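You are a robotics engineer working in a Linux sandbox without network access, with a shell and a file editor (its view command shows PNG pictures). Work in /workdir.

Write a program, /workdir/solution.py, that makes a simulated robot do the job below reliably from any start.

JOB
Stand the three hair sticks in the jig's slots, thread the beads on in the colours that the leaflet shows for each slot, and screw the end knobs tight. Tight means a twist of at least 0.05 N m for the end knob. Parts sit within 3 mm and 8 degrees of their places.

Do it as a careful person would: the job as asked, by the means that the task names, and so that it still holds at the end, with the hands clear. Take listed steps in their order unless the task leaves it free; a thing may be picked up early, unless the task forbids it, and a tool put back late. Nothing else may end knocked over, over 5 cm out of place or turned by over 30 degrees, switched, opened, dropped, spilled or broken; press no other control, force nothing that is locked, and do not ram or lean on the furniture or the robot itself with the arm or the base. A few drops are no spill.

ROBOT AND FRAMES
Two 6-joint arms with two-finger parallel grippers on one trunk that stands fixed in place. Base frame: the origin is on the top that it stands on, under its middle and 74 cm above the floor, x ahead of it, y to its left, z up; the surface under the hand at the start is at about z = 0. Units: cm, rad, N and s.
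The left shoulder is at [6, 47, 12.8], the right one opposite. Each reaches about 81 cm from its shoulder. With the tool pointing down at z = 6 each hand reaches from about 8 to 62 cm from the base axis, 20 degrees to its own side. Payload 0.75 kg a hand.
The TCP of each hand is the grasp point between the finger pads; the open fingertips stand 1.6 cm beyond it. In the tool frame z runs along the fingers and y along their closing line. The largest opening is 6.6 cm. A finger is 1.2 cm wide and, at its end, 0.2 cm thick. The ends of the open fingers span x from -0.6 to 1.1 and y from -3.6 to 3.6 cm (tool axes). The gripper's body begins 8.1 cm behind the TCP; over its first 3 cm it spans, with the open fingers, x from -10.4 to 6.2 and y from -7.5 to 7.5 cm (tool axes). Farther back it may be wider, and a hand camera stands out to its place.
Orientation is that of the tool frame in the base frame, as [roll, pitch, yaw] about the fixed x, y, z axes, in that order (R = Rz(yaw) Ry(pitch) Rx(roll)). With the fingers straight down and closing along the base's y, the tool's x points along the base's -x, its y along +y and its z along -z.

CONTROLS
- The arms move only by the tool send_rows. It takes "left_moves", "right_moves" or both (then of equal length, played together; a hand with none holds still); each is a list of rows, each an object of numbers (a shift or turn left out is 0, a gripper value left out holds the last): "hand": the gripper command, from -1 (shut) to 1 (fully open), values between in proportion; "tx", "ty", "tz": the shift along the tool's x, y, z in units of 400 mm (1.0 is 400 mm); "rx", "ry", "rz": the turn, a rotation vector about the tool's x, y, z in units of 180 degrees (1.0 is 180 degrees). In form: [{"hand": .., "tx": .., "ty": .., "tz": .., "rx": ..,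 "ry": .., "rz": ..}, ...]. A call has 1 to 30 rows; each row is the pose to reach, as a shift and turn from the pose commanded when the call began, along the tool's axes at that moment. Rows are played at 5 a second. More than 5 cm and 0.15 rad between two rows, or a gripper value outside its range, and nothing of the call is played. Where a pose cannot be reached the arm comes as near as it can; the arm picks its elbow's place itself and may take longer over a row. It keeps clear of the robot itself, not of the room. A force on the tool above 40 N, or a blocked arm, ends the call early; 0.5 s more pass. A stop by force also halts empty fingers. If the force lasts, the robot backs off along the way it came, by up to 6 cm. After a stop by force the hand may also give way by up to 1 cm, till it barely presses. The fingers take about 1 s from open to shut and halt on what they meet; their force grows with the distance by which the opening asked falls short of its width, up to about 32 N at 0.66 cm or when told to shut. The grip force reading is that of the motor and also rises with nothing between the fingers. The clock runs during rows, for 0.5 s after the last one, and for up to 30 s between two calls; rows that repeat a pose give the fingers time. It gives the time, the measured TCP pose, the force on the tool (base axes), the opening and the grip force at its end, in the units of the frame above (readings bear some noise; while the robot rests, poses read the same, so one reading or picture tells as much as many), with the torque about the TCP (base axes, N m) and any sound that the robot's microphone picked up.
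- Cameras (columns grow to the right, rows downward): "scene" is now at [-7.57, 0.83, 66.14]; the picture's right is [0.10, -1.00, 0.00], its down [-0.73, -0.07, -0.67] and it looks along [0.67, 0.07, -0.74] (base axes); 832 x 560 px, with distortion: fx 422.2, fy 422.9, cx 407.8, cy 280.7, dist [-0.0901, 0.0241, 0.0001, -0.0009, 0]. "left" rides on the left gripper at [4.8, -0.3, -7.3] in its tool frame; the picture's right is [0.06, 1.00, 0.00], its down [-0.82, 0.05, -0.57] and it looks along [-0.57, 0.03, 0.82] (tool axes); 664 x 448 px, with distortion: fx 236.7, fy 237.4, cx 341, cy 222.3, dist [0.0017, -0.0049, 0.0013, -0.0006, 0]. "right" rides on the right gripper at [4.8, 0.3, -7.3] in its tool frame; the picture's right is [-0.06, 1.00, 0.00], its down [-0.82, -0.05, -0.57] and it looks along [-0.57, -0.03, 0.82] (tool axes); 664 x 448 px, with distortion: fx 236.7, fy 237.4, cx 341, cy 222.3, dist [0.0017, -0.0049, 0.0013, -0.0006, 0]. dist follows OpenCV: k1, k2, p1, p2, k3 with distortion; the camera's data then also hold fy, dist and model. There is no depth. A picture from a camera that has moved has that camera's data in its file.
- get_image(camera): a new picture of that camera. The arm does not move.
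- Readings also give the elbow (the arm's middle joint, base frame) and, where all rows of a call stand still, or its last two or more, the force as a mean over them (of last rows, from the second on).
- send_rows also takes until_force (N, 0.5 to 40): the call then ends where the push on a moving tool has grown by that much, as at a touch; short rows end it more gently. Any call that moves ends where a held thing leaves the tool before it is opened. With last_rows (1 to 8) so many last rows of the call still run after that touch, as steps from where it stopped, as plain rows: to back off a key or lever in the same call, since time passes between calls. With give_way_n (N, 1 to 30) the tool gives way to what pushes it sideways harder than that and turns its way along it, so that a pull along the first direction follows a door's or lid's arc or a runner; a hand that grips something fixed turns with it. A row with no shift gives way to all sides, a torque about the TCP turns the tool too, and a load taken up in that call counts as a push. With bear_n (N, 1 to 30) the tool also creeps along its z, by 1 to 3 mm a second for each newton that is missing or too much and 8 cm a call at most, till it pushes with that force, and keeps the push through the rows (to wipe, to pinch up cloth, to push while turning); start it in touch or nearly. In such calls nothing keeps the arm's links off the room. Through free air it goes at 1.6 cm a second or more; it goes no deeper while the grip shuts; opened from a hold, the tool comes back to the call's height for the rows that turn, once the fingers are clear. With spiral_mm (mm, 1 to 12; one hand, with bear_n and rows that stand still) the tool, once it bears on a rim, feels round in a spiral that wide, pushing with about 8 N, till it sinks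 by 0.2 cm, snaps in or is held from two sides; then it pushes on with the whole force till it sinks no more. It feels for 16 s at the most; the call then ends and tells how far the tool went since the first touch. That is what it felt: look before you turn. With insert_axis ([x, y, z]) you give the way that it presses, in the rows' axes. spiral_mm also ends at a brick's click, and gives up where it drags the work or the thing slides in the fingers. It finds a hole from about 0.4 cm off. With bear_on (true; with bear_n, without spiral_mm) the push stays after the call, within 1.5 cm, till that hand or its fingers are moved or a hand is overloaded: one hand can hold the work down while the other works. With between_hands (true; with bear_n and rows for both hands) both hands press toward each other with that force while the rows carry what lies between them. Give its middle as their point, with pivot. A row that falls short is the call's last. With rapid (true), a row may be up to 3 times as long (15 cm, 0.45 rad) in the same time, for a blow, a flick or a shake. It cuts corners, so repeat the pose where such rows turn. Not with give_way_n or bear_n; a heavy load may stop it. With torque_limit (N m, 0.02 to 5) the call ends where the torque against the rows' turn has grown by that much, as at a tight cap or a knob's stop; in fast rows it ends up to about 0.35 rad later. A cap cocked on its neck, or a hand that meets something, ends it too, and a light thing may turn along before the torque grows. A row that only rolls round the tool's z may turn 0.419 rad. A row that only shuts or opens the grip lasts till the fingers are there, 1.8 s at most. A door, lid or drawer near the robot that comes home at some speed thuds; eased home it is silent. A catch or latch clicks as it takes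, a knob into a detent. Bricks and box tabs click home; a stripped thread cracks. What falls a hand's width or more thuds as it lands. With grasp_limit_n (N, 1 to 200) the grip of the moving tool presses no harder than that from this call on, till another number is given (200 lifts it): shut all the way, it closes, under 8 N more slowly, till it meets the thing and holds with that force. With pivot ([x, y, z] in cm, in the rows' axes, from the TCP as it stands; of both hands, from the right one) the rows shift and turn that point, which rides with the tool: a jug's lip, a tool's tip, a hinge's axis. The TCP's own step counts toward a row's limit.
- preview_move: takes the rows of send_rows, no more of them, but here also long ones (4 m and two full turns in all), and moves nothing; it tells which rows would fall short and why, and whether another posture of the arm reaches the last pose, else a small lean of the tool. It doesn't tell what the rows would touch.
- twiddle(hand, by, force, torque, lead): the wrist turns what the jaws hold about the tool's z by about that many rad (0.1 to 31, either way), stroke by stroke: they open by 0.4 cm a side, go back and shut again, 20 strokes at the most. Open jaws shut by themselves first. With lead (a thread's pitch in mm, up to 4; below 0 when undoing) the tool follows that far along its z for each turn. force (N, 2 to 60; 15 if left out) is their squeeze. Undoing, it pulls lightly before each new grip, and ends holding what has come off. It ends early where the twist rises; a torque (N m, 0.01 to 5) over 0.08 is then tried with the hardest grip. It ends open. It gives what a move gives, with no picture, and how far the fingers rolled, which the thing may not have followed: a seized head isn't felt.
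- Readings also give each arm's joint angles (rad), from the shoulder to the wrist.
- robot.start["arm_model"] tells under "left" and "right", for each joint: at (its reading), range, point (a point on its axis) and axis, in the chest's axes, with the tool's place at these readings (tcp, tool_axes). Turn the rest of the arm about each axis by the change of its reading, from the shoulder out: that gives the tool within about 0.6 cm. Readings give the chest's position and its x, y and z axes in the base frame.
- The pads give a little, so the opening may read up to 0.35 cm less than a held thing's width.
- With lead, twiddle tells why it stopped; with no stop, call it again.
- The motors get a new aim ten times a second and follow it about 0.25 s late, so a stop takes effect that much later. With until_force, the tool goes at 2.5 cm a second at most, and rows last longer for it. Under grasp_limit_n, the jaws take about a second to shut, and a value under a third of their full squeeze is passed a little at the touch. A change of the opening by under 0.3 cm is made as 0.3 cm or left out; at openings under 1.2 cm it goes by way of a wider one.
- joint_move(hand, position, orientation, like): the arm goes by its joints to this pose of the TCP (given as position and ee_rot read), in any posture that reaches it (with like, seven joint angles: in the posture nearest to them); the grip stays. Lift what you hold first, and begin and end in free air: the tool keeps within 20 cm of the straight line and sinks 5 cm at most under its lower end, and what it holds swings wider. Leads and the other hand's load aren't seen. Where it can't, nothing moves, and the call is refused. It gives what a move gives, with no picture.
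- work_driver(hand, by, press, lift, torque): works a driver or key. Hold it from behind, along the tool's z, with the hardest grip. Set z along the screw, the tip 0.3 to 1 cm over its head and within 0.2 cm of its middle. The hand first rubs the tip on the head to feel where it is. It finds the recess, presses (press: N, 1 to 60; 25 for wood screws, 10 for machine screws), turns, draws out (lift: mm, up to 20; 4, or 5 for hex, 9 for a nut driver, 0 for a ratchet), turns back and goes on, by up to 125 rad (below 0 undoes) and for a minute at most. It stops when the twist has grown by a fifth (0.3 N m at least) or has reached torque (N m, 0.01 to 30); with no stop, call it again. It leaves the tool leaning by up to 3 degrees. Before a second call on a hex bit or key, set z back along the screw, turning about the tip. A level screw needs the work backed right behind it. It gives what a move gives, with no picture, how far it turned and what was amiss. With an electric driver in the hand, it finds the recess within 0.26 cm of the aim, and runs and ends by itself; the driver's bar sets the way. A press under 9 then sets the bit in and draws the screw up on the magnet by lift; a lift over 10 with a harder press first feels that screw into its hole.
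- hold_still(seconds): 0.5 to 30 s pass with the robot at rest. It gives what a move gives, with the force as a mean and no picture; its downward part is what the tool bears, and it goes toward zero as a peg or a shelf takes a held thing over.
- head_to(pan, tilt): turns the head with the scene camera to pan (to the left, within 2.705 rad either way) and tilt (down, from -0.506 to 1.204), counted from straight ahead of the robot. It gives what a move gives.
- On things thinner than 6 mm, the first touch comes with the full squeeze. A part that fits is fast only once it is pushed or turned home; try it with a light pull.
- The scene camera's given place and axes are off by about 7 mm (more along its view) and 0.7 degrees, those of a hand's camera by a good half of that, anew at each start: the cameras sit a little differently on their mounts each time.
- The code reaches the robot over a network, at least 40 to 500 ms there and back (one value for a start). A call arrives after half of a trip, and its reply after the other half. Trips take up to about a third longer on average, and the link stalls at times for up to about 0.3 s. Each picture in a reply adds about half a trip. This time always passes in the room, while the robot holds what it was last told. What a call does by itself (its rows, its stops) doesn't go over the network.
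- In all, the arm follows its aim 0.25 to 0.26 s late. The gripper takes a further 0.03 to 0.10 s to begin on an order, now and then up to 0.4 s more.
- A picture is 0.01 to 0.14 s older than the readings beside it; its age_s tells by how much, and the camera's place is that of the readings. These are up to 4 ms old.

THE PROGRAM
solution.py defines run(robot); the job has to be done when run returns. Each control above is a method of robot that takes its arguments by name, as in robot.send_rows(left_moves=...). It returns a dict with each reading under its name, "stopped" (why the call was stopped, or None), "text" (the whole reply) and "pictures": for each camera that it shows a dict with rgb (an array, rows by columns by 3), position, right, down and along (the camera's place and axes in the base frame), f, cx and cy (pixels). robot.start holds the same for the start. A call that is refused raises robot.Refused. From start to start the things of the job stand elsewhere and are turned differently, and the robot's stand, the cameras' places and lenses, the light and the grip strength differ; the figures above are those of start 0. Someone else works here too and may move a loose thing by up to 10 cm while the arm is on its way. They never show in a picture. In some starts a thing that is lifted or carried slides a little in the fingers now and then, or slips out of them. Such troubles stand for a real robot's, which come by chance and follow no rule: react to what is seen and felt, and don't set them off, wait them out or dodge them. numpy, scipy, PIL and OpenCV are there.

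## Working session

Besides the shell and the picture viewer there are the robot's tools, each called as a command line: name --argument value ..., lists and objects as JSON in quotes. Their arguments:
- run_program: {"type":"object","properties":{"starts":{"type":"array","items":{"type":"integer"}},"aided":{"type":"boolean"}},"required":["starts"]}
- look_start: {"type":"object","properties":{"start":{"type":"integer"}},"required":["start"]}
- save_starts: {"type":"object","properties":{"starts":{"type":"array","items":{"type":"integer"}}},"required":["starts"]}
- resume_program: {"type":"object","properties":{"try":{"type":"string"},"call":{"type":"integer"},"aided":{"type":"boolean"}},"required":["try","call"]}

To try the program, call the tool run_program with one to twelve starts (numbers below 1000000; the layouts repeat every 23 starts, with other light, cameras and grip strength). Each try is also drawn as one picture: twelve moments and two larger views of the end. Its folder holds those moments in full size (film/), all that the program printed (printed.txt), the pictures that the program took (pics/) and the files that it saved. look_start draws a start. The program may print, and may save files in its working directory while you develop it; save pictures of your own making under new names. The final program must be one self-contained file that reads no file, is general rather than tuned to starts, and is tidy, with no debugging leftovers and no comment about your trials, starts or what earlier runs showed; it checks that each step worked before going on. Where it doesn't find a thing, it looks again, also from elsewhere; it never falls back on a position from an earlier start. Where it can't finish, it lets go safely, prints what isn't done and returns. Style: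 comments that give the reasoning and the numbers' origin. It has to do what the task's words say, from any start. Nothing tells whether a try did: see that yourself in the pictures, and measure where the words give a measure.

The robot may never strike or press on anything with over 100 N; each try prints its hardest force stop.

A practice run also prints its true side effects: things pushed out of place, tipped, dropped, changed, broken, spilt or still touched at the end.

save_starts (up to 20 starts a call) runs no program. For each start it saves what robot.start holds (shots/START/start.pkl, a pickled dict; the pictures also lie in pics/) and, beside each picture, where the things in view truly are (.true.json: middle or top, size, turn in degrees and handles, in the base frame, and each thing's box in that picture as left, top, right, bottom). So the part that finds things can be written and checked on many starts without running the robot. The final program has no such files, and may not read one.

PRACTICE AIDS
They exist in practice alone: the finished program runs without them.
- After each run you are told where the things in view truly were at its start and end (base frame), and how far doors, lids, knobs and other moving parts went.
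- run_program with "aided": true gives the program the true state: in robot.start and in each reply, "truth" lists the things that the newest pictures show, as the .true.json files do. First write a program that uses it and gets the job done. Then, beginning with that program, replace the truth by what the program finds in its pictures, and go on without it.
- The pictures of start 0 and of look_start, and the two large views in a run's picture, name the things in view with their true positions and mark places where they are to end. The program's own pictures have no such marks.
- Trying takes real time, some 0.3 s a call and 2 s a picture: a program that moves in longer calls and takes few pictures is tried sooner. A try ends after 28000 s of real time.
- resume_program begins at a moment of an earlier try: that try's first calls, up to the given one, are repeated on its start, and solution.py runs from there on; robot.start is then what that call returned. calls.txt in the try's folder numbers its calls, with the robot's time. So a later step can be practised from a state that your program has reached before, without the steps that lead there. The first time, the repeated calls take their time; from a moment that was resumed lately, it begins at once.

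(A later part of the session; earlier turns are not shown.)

```bash
cd /workdir; cat src/s6_room.py src/s7_job.py src/s7b_leaflet.py
```

```text
# ---------------------------------------------------------------- keeping clear of things

def box_points(frame, half, gap=0.8):
    """Points on the top and the sides of a box that stands on the table (half depth, half length, top)."""
    axes = [np.linspace(low, high, int((high - low) / gap) + 2) for low, high in zip(np.multiply(half, [-1, -1, 0]), half)]
    grid = np.stack(np.meshgrid(*axes), -1).reshape(-1, 3)
    return apply(frame, grid[(np.abs(grid) > np.subtract(half, 1e-6)).any(1)])


def post_points(x, y, radius, top):
    count = max(6, int(8 * radius))
    return np.vstack([ring(radius, z, count) for z in np.linspace(top, 0.3, int(top / 0.7) + 2)]) + [x, y, 0]


def hand_boxes(opening, load):
    """The hand and the points of its load as boxes (x0, x1, y0, y1, z0, z1); its body is padded by 0.6 cm."""
    body = np.array([(-3.3, 3.3, -7.5, 7.5, -11.3, -8.1),       # the fingers' rail
                     (3.0, 6.4, -1.4, 1.4, -9.2, -6.6),         # the camera
                     (-10.6, -3.0, -2.3, 2.3, -14.5, -8.8),     # the box opposite
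                     (-3.0, 3.0, -3.0, 3.0, -23.0, -11.3)]) + np.tile([-0.6, 0.6], 3)
    boxes = list(body) + [np.repeat(point, 2) + np.tile([-0.9, 0.9], 3) for point in load]
    for front, back in zip((1.6, 0.8, 0, -1.2, -2.6, -4), (0.8, 0, -1.2, -2.6, -4, -8.1)):
        rise = FINGERTIP - back
        x = max(-0.2 - 0.37 * rise, -3.2), 3.1 if back < -4 else 0.8 + 0.2 * rise
        outer = opening / 2 + min(0.2 + 0.43 * rise, 2.7)
        boxes += [(*x, opening / 2, outer, back, front), (*x, -outer, -opening / 2, back, front)]
    return np.array(boxes)


def segment_distance(points, a, b):
    share = np.clip((points - a) @ (b - a) / ((b - a) @ (b - a)), 0, 1)
    return norm(points - a - share[:, None] * (b - a))


class Room:
    """What stands on the table, as named point clouds, and ways round it."""

    def __init__(self, arms):
        self.things = {}
        # Each arm's foot plate and turret, and the head's post; only the hands can meet these.
        self.robot = np.vstack([post_points(*arm.shoulder[:2], radius, top) for arm in arms
                                for radius, top in ((11, 1.5), (7.6, 17))] + [post_points(0, 0, 5.5, 30)])

    def fixtures(self, *without):
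        return [cloud for name, cloud in self.things.items() if not isinstance(name, Part) and name not in without]

    def floor_gap(self, points):
        """How far the points are, seen from above, from anything that stands on the table."""
        feet = np.vstack([self.robot, *self.things.values()])
        return norm(feet[feet[:, 2] < 6, None, :2] - np.reshape(points, (-1, 3))[:, :2]).min()

    def clearance(self, arm, path, opening, load=(), without=()):
        """The least gap along the path, up to 5 cm. The fingertips may come down to the table."""
        things = np.vstack([cloud for name, cloud in self.things.items() if name not in without] + [[(0, 0, 999)]])
        points, tall = np.vstack([things, self.robot]), things[things[:, 2] > 4]
        boxes, least = hand_boxes(opening, load), 5.0
        middles, halves = (boxes[:, 1::2] + boxes[:, ::2]) / 2, (boxes[:, 1::2] - boxes[:, ::2]) / 2
        for q in path:
            _, joints, tool = arm.chain(q + arm.zero)
            tool, (elbow, wrist) = moved(tool, arm.shift), joints[[2, 4]] + arm.shift
            local = apply(inverse(tool), points)
            local = local[(np.abs(local[:, 0] + 2) < 14) & (np.abs(local[:, 1]) < 13) & (local[:, 2] < 17)]
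            if len(local):
                least = min(least, norm(np.maximum(np.abs(local[:, None] - middles) - halves, 0)).min())
            lowest = apply(tool, middles)[:, 2] - halves @ np.abs(tool[2, :3])
            least = min(least, lowest[:4].min(), lowest[-6:].min(),
                        segment_distance(tall, elbow, wrist).min() - 4,
                        segment_distance(tall, wrist + 12 * unit(elbow - wrist), wrist).min() - 6,
                        segment_distance(tall, arm.shoulder, elbow).min() - 4.5)
        return least

    @staticmethod
    def lift(arm, q, height):
        """The way up from q to a height, drawing in towards the shoulder where the reach ends."""
        path, tool = [q], arm.tool(q)
        while tool[2, 3] < height - 0.01:
            inwards = unit((arm.shoulder - tool[:3, 3]) * [1, 1, 0])
            for pull in (0, 0.5, 1, 2, -1):
                step = moved(tool, min(1.5, height - tool[2, 3]) * (UP + pull * inwards))
                q = arm.solve(step, path[-1])
                if q is not None:
                    break
            else:
                break
            path.append(q)
            tool = step
        return path

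    def route(self, arm, goal, opening, load=(), without=(), margin=1.5):
        """Up, across and down to the readings goal, no higher than needed. None if there is no way."""
        def gap(path):
            return self.clearance(arm, path, opening, load, without)

        best, start_gap, goal_gap = (0.15, None), gap([arm.q]), gap([goal])
        for height in (0, 9, 14, 20, 24, 28, 33):
            up, down = self.lift(arm, arm.q, height), self.lift(arm, goal, height)[::-1]
            count = int(np.abs((down[0] - up[-1]) * [50, 50, 35, 15, 15, 8]).max() / 1.5) + 2
            across = np.linspace(up[-1], down[0], count)
            if min(arm.tool(q)[2, 3] for q in across[::3]) < min(5, arm.tool()[2, 3], arm.tool(goal)[2, 3]) - 0.5:
                continue
            spare = min(gap(up) / min(margin, max(start_gap - 0.2, 0.05)), gap(down) / min(margin, max(goal_gap - 0.2, 0.05)),
                        gap(across) / margin)
            if spare > best[0]:
                best = spare, up + list(across) + down
            if spare >= 1:
                break
        return best[1] if best[0] > 0.4 else None


# ---------------------------------------------------------------- the robot at the table

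CLEAR_ROW = 95          # the middle row of the part of a hand's picture that the fingers leave free
# Views of the jig from which an arm learns its joint zeros: x and y by the jig, distance, yaw, lean.
JIG_VIEWS = {"left": [(0, 0, 31, 0, 0), (0, 6, 27, -0.9, 0), (-1, 15, 28, 0, 0), (-1, 2, 25, -0.3, 0.35),
                      (0, -13, 27, 0, 0), (0, -3, 25, 0.8, 0), (-1, 0, 20, 0, 0)],
             "right": [(0, 0, 36, 1.1, 0.3), (0, 0, 32, 0.3, 0.3), (0, -2, 30, 1.7, 0.3), (0, 0, 42, 0.7, 0),
                       (0, -3, 26, 1.1, 0.5), (0, 0, 34, -0.2, 0.4)]}


# Tilts of the hand for taking something off the table, by size: a far thing needs the hand to lean
# outwards, a near one inwards. Beyond these the camera or the box opposite it comes down on the table.
TILTS = (0, 0.15, -0.15, 0.3, -0.3, 0.45, -0.45, 0.58, -0.58)


def note(*words):
    print(*words)


def back(tool, distance):
    return tool @ pose(position=(0, 0, -distance))


def fingertip_grasp(middle, height, yaw, tilt):
    """The tool pose with a thing's middle between the fingertips, and these 0.2 off the ground, height below."""
    x = 0.3 + 0.25 * tilt
    corner = max((0.79 - x) * np.sin(tilt), (-0.19 - x) * np.sin(tilt))
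    depth = (height - 0.2 + 0.1 * abs(tilt) - corner) / np.cos(tilt)
    return pointing_down(middle, yaw, tilt) @ pose(position=(-x, 0, depth - FINGERTIP))


class Bench:
    """Looking, moving about, and learning where the large things are."""

    def __init__(self, robot):
        self.robot = robot
        self.left, self.right = self.arms = Arm(robot, "left"), Arm(robot, "right")
        self.room = Room(self.arms)
        self.gains = {"scene": 1, "left": 1, "right": 1}
        self.jig = self.leaflet = None
        self.calibrated, self.parked = set(), set()
        self.load = ()                      # points of what is carried, in the tool frame

    def look(self, arm=None):
        """A picture from a hand's camera, or from the head's."""
        name = arm.side if arm else "scene"
        view = View(self.robot.get_image(camera=name)["pictures"][name])
        view.image *= self.gains[name]
        if arm:
            view.q, view.camera = arm.q, arm.tool() @ arm.mount
            mask_fingers(view, arm.mount, arm.width)
        return view

    def travel(self, arm, goal, opening=None, without=(), margin=1.5):
        """Goes to a tool pose by a way that is clear of everything known; the other arm waits aside."""
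        for other in self.arms:
            if other is not arm:
                self.park(other)
        self.parked.discard(arm)
        self.drive(arm, goal, opening, without, margin)

    def drive(self, arm, goal, opening=None, without=(), margin=1.5):
        q = arm.solve(goal)
        if not arm.in_step and self.room.clearance(arm, [arm.q], arm.width, self.load, without) > 2:
            arm.get_in_step()
        path = None if q is None else self.room.route(
            arm, q, max(arm.width, opening or 0), self.load, without, margin)
        if path is None:
            raise Trouble(f"no clear way for the {arm.side} hand to {goal[:3, 3].round(1)}")
        arm.follow(path, opening=opening)

    def park(self, arm):
        """High beside its shoulder an arm hides nothing from the head."""
        if arm not in self.parked:
            self.drive(arm, pointing_down(arm.shoulder * [1, 1, 0] + ((14, 4, 30) if arm is self.left else (18, 12, 28))))
            self.parked.add(arm)

    def vantage(self, arm, target, distance, yaw=0.0, lean=0.0, margin=3.0):
        """A tool pose that shows target above the fingers, leaning over to it if it is far."""
        eye = arm.mount[:3, 3]
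        sight = eye + distance * arm.mount[:3, :3] @ unit([0, (CLEAR_ROW - 224) / 237, 1])
        axis = unit(np.cross(np.subtract(target, arm.shoulder), UP))
        for angle in np.r_[np.arange(lean, 0.9, 0.07), np.arange(lean, -0.6, -0.07)]:
            rotation = turn(axis * angle) @ pointing_down((0, 0, 0), yaw)[:3, :3]
            tool = pose(rotation, target - rotation @ sight)
            q = arm.solve(tool)
            if q is not None and q[2] > LEAST_ELBOW + 0.15 and self.room.clearance(arm, [q], FULL_OPENING) > margin:
                return tool
        return None

    def look_at(self, arm, target, distance, yaw=0.0, lean=0.0, margin=3.0):
        tool = self.vantage(arm, target, distance, yaw, lean, margin)
        if tool is None:
            return None
        self.travel(arm, tool, FULL_OPENING, margin=margin)
        return self.look(arm)

    def overview(self, pan=0.33, tilt=0.95):
        for arm in self.arms:
            self.park(arm)
        self.robot.head_to(pan=pan, tilt=tilt)
        return self.look()

    def searches(self):
        """Ever wider looks: by the head, then by the left hand from above, from three sides in turn."""
        for yaw in (0, -1.6, 1.6):
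            for pan, tilt in ((0.33, 0.95), (0.8, 1.15), (-0.4, 1.15)):
                yield self.overview(pan, tilt)
            for x, y in ((3, 0), (8, 20), (6, -20), (-12, -8), (-12, 14), (-12, -28), (0, 32), (-22, -5)):
                yield self.look_at(self.left, apply(self.jig, (x, y, 0)), 26, yaw)

    def free_spots(self, arm, room):
        """Spots on the table with so much room round them and well in the left hand's reach, the nearest first."""
        spots = apply(self.jig, [(x, y, 0) for x in range(-22, 10, 2) for y in range(-24, 22, 2)])
        for spot in sorted(spots, key=lambda spot: norm(spot - arm.tool()[:3, 3])):
            if 32 < norm((spot - self.left.shoulder)[:2]) < 51 and spot[0] > 14 and self.room.floor_gap(spot) > room:
                yield spot[:2]

    def face_jig(self):
        """Turns the head to the jig. Returns where its camera then is."""
        self.robot.head_to(pan=heading(self.jig[:3, 3]) - 0.15, tilt=0.95)
        return self.look().camera[:3, 3]

    def prepare(self):
        """Clears the head's view and finds the jig and the leaflets in it. Returns that view."""
        for arm in self.arms:
            found = fit_mount(arm, View(self.robot.start["pictures"][arm.side]))
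            arm.get_in_step()
            arm.follow(self.room.lift(arm, arm.q, 28))
            self.park(arm)
            if not (found or fit_mount(arm, View(self.robot.get_image(camera=arm.side)["pictures"][arm.side]))):
                note("mount doubtful", arm.side)
                arm.mount_spread = 0.3
        for pan, tilt in ((0.33, 0.95), (0.1, 0.9), (0.55, 0.9), (-0.3, 0.95)):
            view = self.overview(pan, tilt)
            score, jig = find_jig(view, (12, 58, -25, 45), np.radians(range(-60, 61, 3)))
            fit = Fit(jig_edges, [(view, view.camera)], jig, [0.3, 0.3, 0, 0, 0, 0.03], (4, 2, 1.5))
            if score > 0.4 and fit.support > 0.6:
                break
        else:
            raise Trouble("the jig was not found")
        self.set_jig(fit.frame)
        self.gains["scene"] = white_balance(view, self.jig)
        view.image *= self.gains["scene"]
        # Each kit's leaflet stands behind it; the next kit is to the right, and nothing of it is 10 cm high.
        self.leaflet, other = (find_leaflet(view, self.jig @ flat(16, y, 0)).frame for y in (0, -55))
        card = on_sheet(*np.meshgrid(np.linspace(-0.5, 0.5, 28) * SHEET[0], np.linspace(0, 1, 20) * SHEET[1])).reshape(-1, 3)
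        self.room.things.update({"leaflet": apply(self.leaflet, card), "other leaflet": apply(other, card),
                                 "other kit": box_points(other @ flat(-19, -2, 0), (17, 19, 10), 2)})
        return view

    def set_jig(self, frame):
        self.jig = flat(*frame[:2, 3], heading(frame[:, 0]))
        self.room.things.update(plate=box_points(self.jig, PLATE), block=box_points(self.jig, BLOCK))

    def calibrate(self, arm):
        """Views the jig from several postures. Returns the views, which also show the table round it."""
        calibration, views = Calibration(arm, self.jig), []
        for x, y, distance, yaw, lean in JIG_VIEWS[arm.side]:
            view = self.look_at(arm, apply(self.jig, (x, y, 2)), distance, yaw, lean,
                                3.0 if calibration.sightings else 4.9)
            if view:
                views.append(view)
                calibration.add(view)
        note("calibrated", len(views), len(calibration.sightings), np.degrees(arm.zero), calibration.values[6:9], calibration.errors(calibration.values)[15:].std())
        if len(calibration.sightings) < 3:
            raise Trouble(f"the {arm.side} camera did not find the jig")
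        self.gains[arm.side] = 1
        for view in views:
            view.camera = arm.tool(view.q) @ arm.mount
        self.gains[arm.side] = np.median([white_balance(view, self.jig) for view in views], 0)
        for view in views:
            view.image *= self.gains[arm.side]
        self.calibrated.add(arm)
        return views

    def drift(self, view):
        """The small correction that takes the left arm's idea of the base frame to the jig's."""
        tcp = pose(position=(view.camera @ inverse(self.left.mount))[:3, 3])
        fit = Fit(jig_edges, [(view, view.camera)], self.jig, [0.2] * 3 + [0.005] * 3, (6, 3, 1.5, 1.5), pivot=tcp)
        note("drift", fit.support, fit.count, six_of(inverse(tcp) @ self.jig @ inverse(fit.frame) @ tcp) * [10, 10, 10, 57, 57, 57])
        if fit.support < 0.6 or fit.count < 60:
            raise Trouble("the jig is not where it was")
        return self.jig @ inverse(fit.frame)


# ---------------------------------------------------------------- reading the leaflet

LAYERS = 4
# The printed colours as log(red / green) and log(blue / green) against the paper.
INKS = {"white": (0.04, -0.07), "pink": (0.86, 0.29), "yellow": (0.27, -0.97), "green": (-0.53, -0.43), "blue": (-0.27, 0.52)}


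def read_drawing(view, leaflet):
    """The beads of slots 1 to 3, from the bottom up, in the drawing of the finished sticks; or None.

    The drawing is in the leaflet's lowest row, with slot 1 (one dot) on the left. Its sticks are
    found by what does not depend on the beads: a brass knob and collar over a black blade."""
    cell = 0.04
    across, up = np.meshgrid(np.arange(-1.5, 11.5, cell), np.arange(14, 4, -cell))
    panel = sample(view.image, view.project(apply(leaflet, on_sheet(across, up))))
    paper = blurred(cv2.morphologyEx(blurred(panel, 2), cv2.MORPH_CLOSE, np.ones((1, 31))), 6)
    panel = blurred(panel / (paper + 1) * 200, 1.5)
    light, brass = np.clip(panel.mean(2) / 100 - 0.7, 0, 1), np.clip(np.minimum(-tones(panel)[..., 1] / 0.6, panel[..., 0] / 80), 0, 1)
    best = 0.0, None
    for pitch in np.arange(2.3, 3.0, 0.05) / cell:          # between the sticks; the other sizes go with it
        def at(image, down, aside=0.0):
            return shifted(np.float32(image), (down * pitch, aside * pitch))

        cues = [at(brass, 0), at(brass, 1), at(light, -0.23), 1 - at(brass, 1.2), 1 - at(light, 1.25), 1 - at(light, 1.55),
                *(at(light, 1.35, side) for side in (-0.17, 0.17))]
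        stick = blurred(np.prod(cues, 0), 2)
        for drop in np.arange(0.04, 0.18, 0.02):
            score = np.min([at(stick, k * drop, k) for k in range(3)], 0)
            if score.max() > best[0]:
                best = score.max(), (np.unravel_index(score.argmax(), score.shape), pitch, drop)
    if best[0] < 0.1:
        return None
    (row, column), pitch, drop = best[1]
    spots = [[(column + k * pitch, row + (k * drop + 0.235 + 0.194 * above) * pitch) for above in range(LAYERS)[::-1]]
             for k in range(3)]
    hues = tones(sample(panel, spots))[..., :2]
    gaps = norm(hues[:, :, None] - np.array(list(INKS.values())))
    note("leaflet", best[0], pitch * cell, drop, gaps.min(2).max())
    return [[list(INKS)[k] for k in beads] for beads in gaps.argmin(2)] if gaps.min(2).max() < 0.35 else None


def read_leaflet(bench):
    """Reads the drawing with the left hand's camera, from one place after another till two readings agree."""
    readings = []
    for distance, yaw, lean in ((17, 0, 0.5), (20, 0, 0.4), (18, -0.4, 0.5), (18, 0.4, 0.5), (23, 0, 0.3), (16, -0.2, 0.4)):
        view = bench.look_at(bench.left, apply(bench.leaflet, on_sheet(5, 9)), distance, yaw, lean)
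        reading = view and read_drawing(view, bench.leaflet)
        if reading and reading in readings:
            return reading
        readings.append(reading)
    raise Trouble("the leaflet could not be read")
```

```bash
cd /workdir; cat src/s9_parts.py src/s9z_run.py
```

```text
# ---------------------------------------------------------------- beads and knobs on the table

LOOKALIKE = {"yellow": "knob", "knob": "yellow"}


def colour_match(view, frame, kind):
    """How much a part's near side has its kind's colour, 0 to 1; frame is its pose in the camera."""
    eye = inverse(frame)[:3, 3]
    points = np.vstack([ring(0.7, z, 12, heading(eye))[[-1, 0, 1]] for z in (-0.25, 0.25)] + [ring(0.5, 0.55, 6)])
    return float(likeness(np.median(tones(sample(view.image, view.project(points, frame))), 0), kind))


def stances(kind, spot, lying):
    """Poses, 30 degrees apart, in which a part can rest at a spot."""
    _, width, sides = SHAPES[kind]
    if lying:
        on_side = pose(np.array([[0, 0, 1], [1, 0, 0], [0, 1, 0]]))
        return [flat(*spot, yaw, width / 2) @ on_side for yaw in np.radians(range(0, 360 if kind == "knob" else 180, 30))]
    return [flat(*spot, yaw, BEAD / 2) for yaw in np.radians(range(0, 360 // (sides or 12), 30))]


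def fit_part(view, part, slack, reach):
    """Fits a part that rests on the table within slack of its pose."""
    spin = 0.2 if part.sides or not part.upright else 0
    return Fit(part.edges(), [(view, view.camera)], part.frame, [slack, slack, 0.1, 0, 0, spin], (reach, 4, 2, 1.5),
               pivot=pose(position=part.place))


class Stock:
    """Keeps track of the loose parts, and looks for those that are missing."""

    def __init__(self, bench):
        self.bench, self.room, self.parts = bench, bench.room, []

    def enter(self, part):
        self.room.things[part] = post_points(*part.place[:2], 0.85, 1.5)
        if part not in self.parts:
            self.parts.append(part)

    def remove(self, part):
        self.parts.remove(part)
        del self.room.things[part]

    def update(self, views, area=WORK_AREA):
        """Enters what the views show; returns the known parts that they show."""
        seen = []
        for found in find_parts(views, self.room.fixtures(), area):
            part = min(self.parts, key=lambda known: norm(known.place - found.place), default=found)
            if norm(part.place - found.place) > 1.3 or part in seen:
                part = found
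            elif found.score > part.score:
                part.kind, part.frame, part.score, part.sure = found.kind, found.frame, found.score, False
            self.enter(part)
            seen.append(part)
        return seen

    def choose(self, kind, searches):
        """The likeliest part of a kind. The longer the search, the less likely it has to be."""
        def rank(part):
            doubt = 0.45 - 0.04 * part.score if part.kind == LOOKALIKE.get(kind) and not part.sure else 0
            return (part.score if part.kind == kind else min(doubt, 0.7 * part.score)) * 0.5 ** part.failures

        for enough in np.linspace(0.4, 0.1, 13):
            best = max(self.parts, key=rank, default=None)
            if best and rank(best) > enough:
                return best
            view = next(searches, None)
            if view:
                self.update([view])
                note("search", kind, [(part.kind, part.score, part.place[:2]) for part in self.parts if part.kind == kind])
        return None

    def identify(self, view, part):
        """Settles from close by what a part is and how it rests. Returns whether it is one at all."""
        best = 0, None, None
        for lying in (False, True):
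            for kind in {part.kind, LOOKALIKE.get(part.kind, part.kind)} if best[0] < 0.9 else ():
                fit = max((fit_part(view, Part(kind, frame), 0.3, 14) for frame in stances(kind, part.place[:2], lying)),
                          key=lambda fit: fit.support)
                colour = colour_match(view, inverse(view.camera) @ fit.frame, kind)
                note("  is it", kind, lying, fit.support, fit.count, colour, fit.frame[:3, 3] - part.place, fit.frame[:3, 2])
                if colour > 0.08 and fit.support - 0.03 * lying > best[0]:
                    best = fit.support - 0.03 * lying, kind, fit.frame
        if best[0] < 0.55:
            return False
        part.kind, part.frame, part.score, part.sure = best[1], best[2], 1.0, True
        self.enter(part)
        return True


class Picker:
    """Picks parts off the table, and moves those that the left hand cannot take upright."""

    def __init__(self, bench, stock):
        self.bench, self.room, self.stock = bench, bench.room, stock
        self.held = None                    # the part in a hand

    @staticmethod
    def grasp(part, yaw, tilt):
        tool = fingertip_grasp(part.place, part.place[2], yaw, tilt)
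        # A knob has to sit on the wrist's axis to be turned, and high, to leave the fingers off the beads.
        return tool @ pose(position=(0.25, 0, -0.15)) if part.kind == "knob" and tilt == 0 else tool

    def plan(self, arm, part):
        """The yaw and tilt that take a part with the most room and most nearly along its hole, or None."""
        count = (part.sides or 24) if part.upright else 2
        first = heading(part.frame[:, 0 if part.upright else 2])
        liked = heading(part.place - arm.shoulder) + 0.7 * (part.failures // 2) * (-1) ** part.failures
        ways = []
        for yaw, tilt in itertools.product(wrap(first + np.arange(count) * 2 * np.pi / count), TILTS):
            along = -self.grasp(part, yaw, tilt)[:3, 2] @ part.frame[:3, 2]
            askew = np.arccos(np.clip(along if part.kind == "knob" else abs(along), -1, 1))
            ways.append((2 * (tilt != 0 and part.upright) + 2 * askew + 0.1 * abs(wrap(yaw - liked)), yaw, tilt))
        best = np.inf, None
        for cost, yaw, tilt in sorted(ways):
            path = [arm.solve(back(self.grasp(part, yaw, tilt), distance)) for distance in (0, 3, 6) if cost < best[0]]
            if path and all(q is not None for q in path):
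                gap = self.room.clearance(arm, path, part.width + 1.2, without=[part])
                if gap > 0.25 and cost + max(1 - gap, 0) < best[0]:
                    best = cost + max(1 - gap, 0), (yaw, tilt)
        return best[1]

    def approach(self, arm, part, way):
        """Looks at a part from 6 cm off. Returns whether it is there."""
        self.bench.travel(arm, back(self.grasp(part, *way), 6), part.width + 1.2)
        view = self.bench.look(arm)
        part.score = 0.0
        self.stock.update([view], around(part.place, 7))
        if self.stock.identify(view, part):
            return True
        note("not there", part.kind, part.place, part.score)
        if part.score == 0:                 # it stays listed, so a false find is not tried again and again
            self.room.things[part] = np.empty((0, 3))
        return False

    def pick(self, arm, part, yaw, tilt):
        bench, opening = self.bench, part.width + 1.2
        bench.travel(arm, back(self.grasp(part, yaw, tilt), 5), opening)
        arm.go(back(self.grasp(part, yaw, tilt), 2.5), speed=1.2)
        fit = fit_part(bench.look(arm), part, 0.15, 8)
        note("close", part.kind, fit.support, fit.count, fit.frame[:3, 3] - part.place)
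        if fit.support < 0.5:
            raise Trouble(f"the {part.kind} part is no longer in place")
        yaw += turn_vector(fit.frame @ inverse(part.frame))[2]
        part.frame = fit.frame
        tool = self.grasp(part, yaw, tilt)
        arm.reach(back(tool, 1.1), 0.2)
        arm.reach(tool, (0.1, 0.2, 0.13), 0.4)
        held = inverse(arm.tool()) @ part.frame
        arm.grip(0, grasp_limit_n=15)
        note("grip", arm.miss(tool), arm.width, arm.squeeze)
        if not arm.holds(part.width):
            arm.grip(opening)
            raise Trouble(f"the fingers missed the {part.kind} part")
        if part.kind != "knob" and held[2, 2] > 0:      # a bead is the same either way up
            held = held @ pose(turn([0, np.pi, 0]))
        self.stock.remove(part)
        self.held = Part(part.kind, pose(held[:3, :3], held[:3, 3] * [1, 0, 1]))
        bench.load = [self.held.place]
        arm.go(back(arm.tool(), 3), speed=1.5, free=False)

    def release(self, arm, opening):
        arm.grip(opening)
        self.held, self.bench.load = None, ()

    def sight_held(self, arm, views):
        """Fits the part between the fingers. If it has slid between the views, the last one counts."""
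        part = self.held
        for use, slack in ((views, 1), (views[-1:], 1), (views[-1:], 2.5)):
            fit = Fit(part.edges(True), [(view, arm.mount) for view in use], part.frame,
                      slack * np.array([0.15, 0.04, 0.1, 0.02, 0.06, 0.04]), (10 * slack, 4, 2, 1.5),
                      pivot=pose(position=part.place))
            note("held", fit.support, fit.count, fit.frame[:3, 3], fit.frame[:3, 3] - part.place, fit.frame[:3, 2])
            if fit.support > 0.5:
                part.frame = fit.frame
                return True
        return False

    def setting_down(self, arm, spot, yaw):
        """The tool pose that sets the held part on a spot of the table, on its foot if possible.

        Let go within 30 degrees of upright it rocks on to its foot; it would tip over at 42."""
        axis = self.held.frame[:3, 2]
        tilt = np.arctan2(-axis[0], -axis[2])
        if abs(tilt) > max(TILTS) + 0.55:
            tilt -= np.copysign(np.pi / 2, tilt)
        tool = pointing_down((0, 0, 0), yaw, np.clip(tilt, min(TILTS), max(TILTS)))
        fingertips = np.vstack([finger_corners(arm.width, side)[:2] for side in (-1, 1)])
        lowest = min(apply(tool @ self.held.frame, self.held.outline)[:, 2].min(), apply(tool, fingertips)[:, 2].min())
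        return moved(tool, np.r_[spot - apply(tool, self.held.place)[:2], 0.05 - lowest])

    def free_place(self, arm):
        for spot in self.bench.free_spots(arm, 3.5):
            for yaw in heading(spot - arm.shoulder[:2]) + np.array([0, 0.6, -0.6]):
                path = [arm.solve(back(self.setting_down(arm, spot, yaw), distance)) for distance in (0, 2.5, 5)]
                if all(q is not None for q in path) and self.room.clearance(arm, path, 3.0, self.bench.load) > 1:
                    return spot, yaw
        raise Trouble("there is no free spot to set the part down")

    def put_down(self, arm):
        bench, part = self.bench, self.held
        for _ in range(4):
            spot, yaw = self.free_place(arm)
            bench.travel(arm, back(self.setting_down(arm, spot, yaw), 5))
            view = bench.look(arm)
            self.sight_held(arm, [view])
            outline = view.project(part.outline * 1.15, inverse(arm.mount) @ part.frame)
            cv2.fillConvexPoly(view.free, cv2.convexHull(np.int32(outline)), 0)
            if all(norm(other.place[:2] - spot) > 3 for other in self.stock.update([view], around(spot, 5))):
                break
        tool = self.setting_down(arm, spot, yaw)
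        arm.go(back(tool, 1.2), speed=1.2)
        arm.reach(tool, (0.3, 0.3, 0.15), 0.4)
        note("put", arm.miss(tool), spot)
        self.release(arm, arm.width + 1.3)
        part.frame, part.sure = flat(*spot, yaw, BEAD / 2), True
        self.stock.enter(part)
        arm.go(back(tool, 5), speed=1.5)

    def way_for(self, part):
        """The arm, and its yaw and tilt, for a part. The right arm serves only where the left does not reach."""
        bench = self.bench
        for arm in bench.arms:
            way = self.plan(arm, part)
            if way and arm not in bench.calibrated:
                self.stock.update(bench.calibrate(arm))
                way = self.plan(arm, part)
            if way:
                return arm, way
        return None, None

    def fetch(self, kind):
        """Ends with a part of the kind upright in the left hand."""
        bench, searches = self.bench, self.bench.searches()
        for _ in range(14):
            part = self.stock.choose(kind, searches)
            if part is None:
                continue
            # How it is turned is seen only from close by; till then any way to it will do for a look.
            for part.frame in stances(part.kind, part.place[:2], False):
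                first_arm, way = self.way_for(part)
                if way:
                    break
            note("fetch", kind, part.kind, part.score, part.place[:2], first_arm and first_arm.side, way)
            part.failures += 1
            if not way or not self.approach(first_arm, part, way):
                continue
            arm, way = self.way_for(part)
            if part.kind != kind:
                part.failures = 0
            elif way and (arm is first_arm or self.approach(arm, part, way)):
                self.pick(arm, part, *way)
                if arm is bench.left and way[1] == 0 and part.upright:
                    return
                self.put_down(arm)
        raise Trouble(f"no {kind} part could be taken")


# ---------------------------------------------------------------- the job

class Job:
    def __init__(self, robot):
        self.robot, self.bench = robot, Bench(robot)
        self.sticks, self.stock = Sticks(self.bench), Stock(self.bench)
        self.rescue, self.picker, self.pins = Rescue(self.sticks), Picker(self.bench, self.stock), None
        # The leaflet's order: all sticks, then the beads layer by layer, then the knobs.
        self.to_do = ([("find the kit and read the leaflet", self.survey, ())]
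                      + [(f"stand a stick in slot {slot + 1}", self.stand, (slot,)) for slot in (2, 1, 0)]
                      + [(f"thread bead {layer + 1} in slot {slot + 1}", self.thread, (slot, layer))
                         for layer in range(LAYERS) for slot in range(3)]
                      + [(f"screw the knob tight in slot {slot + 1}", self.screw, (slot,)) for slot in range(3)]
                      + [(f"set the stick in slot {slot + 1} upright", self.straighten, (slot,)) for slot in range(3)])

    def survey(self, attempt):
        bench = self.bench
        scene = bench.prepare()
        if not self.sticks.find(scene):
            raise Trouble("the rack was not found")
        self.stock.update([scene] + bench.calibrate(bench.left))
        note("stock", [(part.kind, part.score, part.place[:2].round()) for part in self.stock.parts])
        self.pins = Pins(bench, self.picker, read_leaflet(bench))

    def stand(self, attempt, slot):
        """A stick that has left the fingers is in its slot, or back in its hole, or has fallen.

        One that has failed twice in the same grasp goes back to the rack, to be taken afresh."""
        sticks = self.sticks
        if sticks.held is None and attempt and sticks.is_standing(slot):
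            return
        ready = sticks.pick(slot) if sticks.held is None else sticks.held[2, 2] < -0.9 and attempt % 2
        if not ready:
            self.rescue.to_rack()
            if not sticks.pick(slot):
                raise Trouble("the stick did not stay in the rack")
        elif attempt:
            sticks.measure()                # it may have slid in the fingers
        sticks.stand(slot)
        if not sticks.is_standing(slot):
            raise Trouble("the stick does not stand in its slot")

    def supply(self, attempt, kind):
        """A part that has failed twice is set down and taken afresh."""
        for arm in self.bench.arms:
            if self.picker.held and arm.holds() and (attempt % 2 == 0 or arm is self.bench.right
                                                     or self.picker.held.frame[2, 2] > -0.93):
                self.picker.put_down(arm)
        if not self.picker.held:
            self.picker.fetch(kind)

    def thread(self, attempt, slot, layer):
        if attempt and not self.picker.held and self.pins.is_on(slot, layer):
            return
        self.supply(attempt, self.pins.kinds[slot][layer])
        self.pins.thread(slot, layer)
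        if not self.pins.is_on(slot, layer):
            raise Trouble("the bead is not on the stick")

    def screw(self, attempt, slot):
        if not (attempt and not self.picker.held and self.pins.is_on(slot, LAYERS)):
            self.supply(attempt, "knob")
            self.pins.start_knob(slot)
        self.pins.tighten(slot)
        self.draw_back()

    def straighten(self, attempt, slot):
        self.pins.straighten(slot)

    def draw_back(self):
        """Straight up is clear everywhere, also with a bead on its pin or a stick in its slot."""
        bench = self.bench
        if not any(arm.holds() for arm in bench.arms):
            self.picker.held = self.sticks.held = None
            bench.load = ()
        for arm in bench.arms:
            height = arm.tool()[2, 3]
            if height < 21.5:
                arm.follow(bench.room.lift(arm, arm.q, 22 if height > 9 else height + 5), speed=1.5, free=False)

    def work(self):
        while self.to_do:
            what, step, arguments = self.to_do[0]
            note("==", what, self.bench.left.reply["time_s"], checkpoint(self))
            for attempt in range(7):
                try:
                    step(attempt, *arguments)
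                    break
                except Lost:
                    raise
                except (Trouble, self.robot.Refused) as trouble:
                    print(f"While trying to {what}: {trouble}.")
                    note("TROUBLE", trouble)
                    self.draw_back()
            else:
                return
            self.to_do.pop(0)

    def finish(self):
        """Whatever is still in a hand goes back to the rack or the table."""
        self.draw_back()
        if self.sticks.held is not None:
            self.rescue.to_rack()
        for arm in self.bench.arms:
            if self.picker.held and arm.holds():
                self.picker.put_down(arm)
        for arm in self.bench.arms:
            self.bench.park(arm)


def run(robot):
    job = Job(robot)
    for stage in (job.work, job.finish):
        try:
            stage()
        except (Trouble, robot.Refused) as trouble:
            print(f"Gave up: {trouble}.")
    print("Not done: " + "; ".join(what for what, _, _ in job.to_do) if job.to_do else "The job is done.")
```

```bash
cd /workdir; cat src/s9b_pins.py
```

```text
# ---------------------------------------------------------------- beads and knobs on the sticks

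BEAD_FLOOR = 10.2       # along a stick, where the lowest bead rests on the collar
STROKE = 2.8            # the last joint turns by 3.05 either way; turning down tightens
KNOB_GRIP = SEAT + BEAD_FLOOR + LAYERS * BEAD + 0.42 + FINGERTIP       # the fingertips stay clear of the beads
PLAY = 0.8              # a pin's lean in its slot (0.4) and the arm's error together


def leant(stick, point):
    """The stick leant about its foot to pass through a point."""
    return pose(swing(stick[:3, 2], point - stick[:3, 3]) @ stick[:3, :3], stick[:3, 3])


def find_topmost(view, part):
    """Shifts the topmost part on a pin on to its outline and its colour. None if it is not there."""
    shifts = level_shifts(PLAY, 0.03)
    moves = (view.project(part.place + shifts) - view.project(part.place))[:, None]
    # A bead's sides mirror the jig and the pin hides the far part of its top.
    facing = heading(inverse(part.frame) @ view.camera[:, 3])
    face = np.vstack([ring(0.52, 0.6, 12, facing)[np.arange(-4, 5)], ring(0.7, 0.4, 12, facing)[np.arange(-3, 4)]])
    colour = likeness(tones(sample(view.image, view.project(apply(part.frame, face)) + moves)), part.kind).mean(1)
    edges, best, frame = solid_edges([part.outline], spacing=1.5), 0.33, None
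    for yaw in np.radians(range(0, 360 // (part.sides or 24), 15)):
        _, pixels, normals = edges(view, inverse(view.camera) @ part.frame @ flat(0, 0, yaw))
        score = contrast(view, pixels + moves, normals).mean(1) * (0.3 + colour) if len(pixels) > 12 else colour * 0
        if score.max() > best:          # without its colour no outline scores above 0.3
            best, frame = score.max(), moved(part.frame, shifts[score.argmax()]) @ flat(0, 0, yaw)
    note("topmost", part.kind, best, None if frame is None else frame[:3, 3] - part.place)
    if frame is None:
        return None
    return Fit(edges, [(view, view.camera)], frame, [0.05, 0.05, 0.05, 0.02, 0.02, 0.1], (2, 1.5)).frame[:3, 3]


def find_tip(view, stick, reach):
    """Where a standing stick's pin ends, and a score to 0.6: its brass is yellower than what is round it."""
    frame, tip = inverse(view.camera) @ stick, apply(stick, (0, 0, STICK_LENGTH))
    _, pixels, normals = solid_edges([BRASS_WORK[0]], spacing=0.5, held=True)(view, frame)
    onward = normals @ unit(view.project(tip) - view.project(tip - UP))
    end, sides, shifts = onward > 0.5, np.abs(onward) < 0.3, level_shifts(reach, 0.02)
    trials = pixels + (view.project(tip + shifts) - view.project(tip))[:, None]
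    yellow = np.float32(np.clip(view.image @ [0.5, 0.5, -1], -40, 80) / 120)
    score = (sample(yellow, trials - 1.3 * normals) - sample(yellow, trials + 1.3 * normals)) @ (
        end / end.sum() + sides / sides.sum()) / 2
    return tip + shifts[score.argmax()], score.max()


class Pins:
    """Threads beads on the standing sticks and screws the knobs on, all with the left hand."""

    def __init__(self, bench, picker, pattern):
        self.bench, self.arm, self.picker = bench, bench.left, picker
        self.kinds = [beads + ["knob"] for beads in pattern]
        self.turned = [0.0, 0.0, 0.0]       # how far each knob was turned on its thread

    def seated(self, slot):
        return self.bench.jig @ flat(0, SLOTS[slot], 0, SEAT)

    def part_on(self, slot, layer):
        """A part in its place. A knob starts 0.4 above the beads and comes down on them in about 38 rad."""
        gap = 0.4 * max(0, 1 - self.turned[slot] / 38) if layer == LAYERS else 0
        return Part(self.kinds[slot][layer], moved(self.seated(slot), (BEAD_FLOOR + BEAD * (layer + 0.5) + gap) * UP))

    def look_down(self, slot):
        bench, arm, stick = self.bench, self.arm, self.seated(slot)
        bench.travel(arm, pointing_down(apply(stick, (0, 0, STICK_LENGTH + 4.5)), heading(stick[:, 0])), 3.0)
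        return bench.look(arm)

    def is_on(self, slot, layer):
        return find_topmost(self.look_down(slot), self.part_on(slot, layer)) is not None

    def over_pin(self, stick, height):
        """The tool pose that holds the part's foot on the pin's line, height above its tip."""
        part = self.picker.held
        level = pointing_down((0, 0, 0), heading(self.bench.jig[:, 0]))[:3, :3]
        rotation = swing(level @ part.frame[:3, 2], stick[:3, 2]) @ level
        return pose(rotation, apply(stick, (0, 0, STICK_LENGTH + height)) - rotation @ apply(part.frame, (0, 0, -0.6)))

    def aim(self, slot, layer):
        """Brings the part just over the pin, which leans a little in its slot. Returns the stick's pose.

        Part and pin are seen in one picture, so the camera's and the arm's errors mostly cancel.
        A blue bead fades into the mat, so the part is first seen against the jig."""
        bench, arm, stick = self.bench, self.arm, self.seated(slot)
        bench.travel(arm, moved(self.over_pin(stick, 4), bench.jig[:3, :3] @ (-8.5, np.copysign(2.9, -SLOTS[slot]), 0)))
        views = [bench.look(arm)]
        bench.travel(arm, self.over_pin(stick, 4.5))
        arm.reach(self.over_pin(stick, 4), 0.2)
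        views.append(bench.look(arm))
        if not self.picker.sight_held(arm, views):
            raise Trouble("the part was not made out in the hand")
        # From the third bead on the tip is seen against the bead below, and a yellow one hides it.
        # That bead sits within 0.15 of the pin's line, though.
        below = find_topmost(views[-1], self.part_on(slot, layer - 1)) if layer > 1 else None
        if below is None:
            tip, score = find_tip(views[-1], stick, PLAY)
            if score < 0.15 or layer > 2:
                raise Trouble(f"the pin in slot {slot + 1} was not made out")
        else:
            tip, score = find_tip(views[-1], leant(stick, below), 0.15)
            if score < 0.2:
                tip = apply(leant(stick, below), (0, 0, STICK_LENGTH))
        note("pin", score, apply(inverse(stick), tip))
        stick = leant(stick, tip)
        arm.go(self.over_pin(stick, 1.5), speed=0.6)
        arm.reach(self.over_pin(stick, 0.45), (0.06, 0.06, 0.2), 0.4)
        return stick

    def thread(self, slot, layer):
        """Slides the held bead down to just over its seat and lets go.

        If the bead is held up on the way, the soft arm lags its command."""
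        bench, arm = self.bench, self.arm
        stick = self.aim(slot, layer)
        for height in [-0.55, -0.9] + [-1.4 - BEAD * k for k in range(LAYERS - layer)]:
            arm.go(self.over_pin(stick, height), speed=0.4, free=False)
            note("  down", height, arm.miss(self.over_pin(stick, height)))
            if arm.miss(self.over_pin(stick, height))[2] < (-0.35 if height > -2 else -0.6):
                raise Trouble("the bead did not slide down the pin")
        clear = self.over_pin(stick, 2.9)
        self.picker.release(arm, 2.8)
        arm.go(clear, speed=1.5)
        bench.room.things["stood", slot] = stick_points(stick[:3, 3], 0.8, 16.7)

    def check_caught(self, slot):
        """Lifts the knob by a bead's height and back. If it is on the thread, the beads stay put in the picture.

        Only a clear no counts, for drawing away a knob that has caught would pull the stick out."""
        bench, arm = self.bench, self.arm
        before, rest = bench.look(arm), arm.tool()
        arm.go(moved(rest, BEAD * UP), speed=0.4, free=False)
        after = bench.look(arm)
        stick = leant(self.seated(slot), apply(rest, self.picker.held.place))
        facing = heading(inverse(stick) @ before.camera[:, 3])
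        wall = apply(stick, np.vstack([ring(0.75, z, 16, facing)[[-1, 0, 1]] for z in np.arange(9.5, 14.6, 0.1)]))
        colours = sample(before.image, before.project(wall))
        risen, stayed = (norm(sample(after.image, view.project(wall)) - colours).mean() for view in (before, after))
        note("follow", risen, stayed)
        if stayed < risen / 2:
            raise Trouble("the knob did not catch the thread")
        arm.go(rest, speed=0.4, free=False)

    def start_knob(self, slot):
        """Presses the knob on the thread and turns it for one stroke."""
        arm = self.arm
        stick = self.aim(slot, LAYERS)
        arm.grip(0, grasp_limit_n=200)
        arm.go(self.over_pin(stick, -0.45), speed=0.25, free=False)
        start = arm.q[5]
        note("pressed", arm.miss(self.over_pin(stick, -0.45)), arm.reply["left_force"])
        arm.roll(-STROKE, 0.25, torque_limit=0.05)
        arm.relax()
        self.check_caught(slot)
        self.turned[slot] = start - arm.q[5]
        self.picker.release(arm, 3.2)

    def take_knob(self, slot, raised):
        """Shuts the fingers on a knob that is on its pin, with the wrist turned back for a stroke."""
        bench, arm, knob = self.bench, self.arm, self.part_on(slot, LAYERS)
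        level = KNOB_GRIP + raised
        if norm(arm.tool()[:3, 3] - knob.place) > 2:
            bench.travel(arm, pointing_down(knob.place + 4.5 * UP), 3.2)
            arm.go(pointing_down(np.r_[knob.place[:2], level]), speed=0.8)
        arm.grip(3.2)
        arm.roll(STROKE, 0.4)
        place = find_topmost(bench.look(arm), knob)
        if place is None:
            raise Trouble("the knob was not made out on its pin")
        tool = pointing_down(np.r_[place[:2], level], heading(arm.tool()[:, 1]) - np.pi / 2)
        arm.reach(tool @ pose(position=(-0.05, 0, 0)), (0.08, 0.15, 0.12), 0.3)
        arm.grip(0, grasp_limit_n=200)
        note("regrip", arm.miss(tool), arm.width, arm.squeeze)
        arm.relax()

    def tighten(self, slot):
        """Strokes till the twist rises, then slow turns well past the 0.05 N m asked.

        The fingers slip at about 0.13 N m, so they stop at 0.09."""
        arm, raised = self.arm, 0.0
        self.bench.room.things["stood", slot] = stick_points(self.seated(slot)[:3, 3], 0.8, 18.1)
        try:
            for _ in range(16):
                self.take_knob(slot, raised)
                if not arm.holds(1.27):     # wider than a squeezed knob: the fingers are on the top bead
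                    raised += 0.15 * (arm.width > 1)
                    continue
                start = arm.q[5]
                free = arm.roll(1 - STROKE, 0.22, torque_limit=0.04) and arm.roll(-STROKE, 0.1, torque_limit=0.04)
                self.turned[slot] += start - arm.q[5]
                note("stroke", free, self.turned[slot], arm.width, arm.reply["left_ft_torque"][2])
                if not free and arm.q[5] > 1 - STROKE and self.snug():
                    return
        finally:
            arm.grip(3.2)
        raise Trouble("the knob did not come tight")

    def snug(self):
        """Tight means that the twist twice ends a slow turn, and at the same angle."""
        arm, ends = self.arm, []
        for _ in range(2):
            arm.roll(min(arm.command[5] + 0.25, 2.95), 0.1)
            if arm.roll(max(arm.command[5] - 1.2, -2.95), 0.05, torque_limit=0.09):
                note("snug: no stop", arm.q[5], arm.reply["left_ft_torque"][2])
                return False
            ends.append(arm.q[5])
            note("snug", arm.q[5], arm.width, arm.reply["left_ft_torque"][2])
        arm.roll(min(arm.command[5] + 0.22, 2.95), 0.1)       # back to the middle of the blade's play in its slot
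        return abs(ends[0] - ends[1]) < 0.3 and arm.holds(1.27)

    def straighten(self, slot):
        """Leaning in its slot a stick would put its knob up to 0.5 off its place; 0.3 is allowed."""
        bench, arm, knob, extra = self.bench, self.arm, self.part_on(slot, LAYERS), np.zeros(3)
        for attempt in range(5):
            view = self.look_down(slot)
            place = find_topmost(view, knob)
            if place is None:
                raise Trouble("the knob is not on its pin")
            lean = (apply(bench.drift(view), place) - knob.place) * [1, 1, 0]
            note("lean", slot, lean, place - knob.place)
            if norm(lean) < 0.15 + 0.025 * attempt:
                return
            if attempt:                     # what is left after a push is the hand's own error
                extra = np.clip(extra + 0.7 * lean, -0.25, 0.25)
            tool = pointing_down(np.r_[place[:2], KNOB_GRIP], heading(bench.jig[:, 0]))
            arm.go(back(tool, 1), speed=1)
            arm.reach(tool, 0.1, 0.4)
            arm.grip(0, grasp_limit_n=8)
            # The fingers centre the knob between them, but along their faces it stays as it was taken.
            upright = moved(tool, -lean - extra) @ pose(position=(arm.miss(tool)[0], 0, 0))
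            arm.reach(upright, (0.04, 0.04, 0.2), 0.3)
            note("upright", arm.miss(upright), arm.width)
            arm.grip(3.0)
        print(f"The stick in slot {slot + 1} may still lean in its slot.")
```

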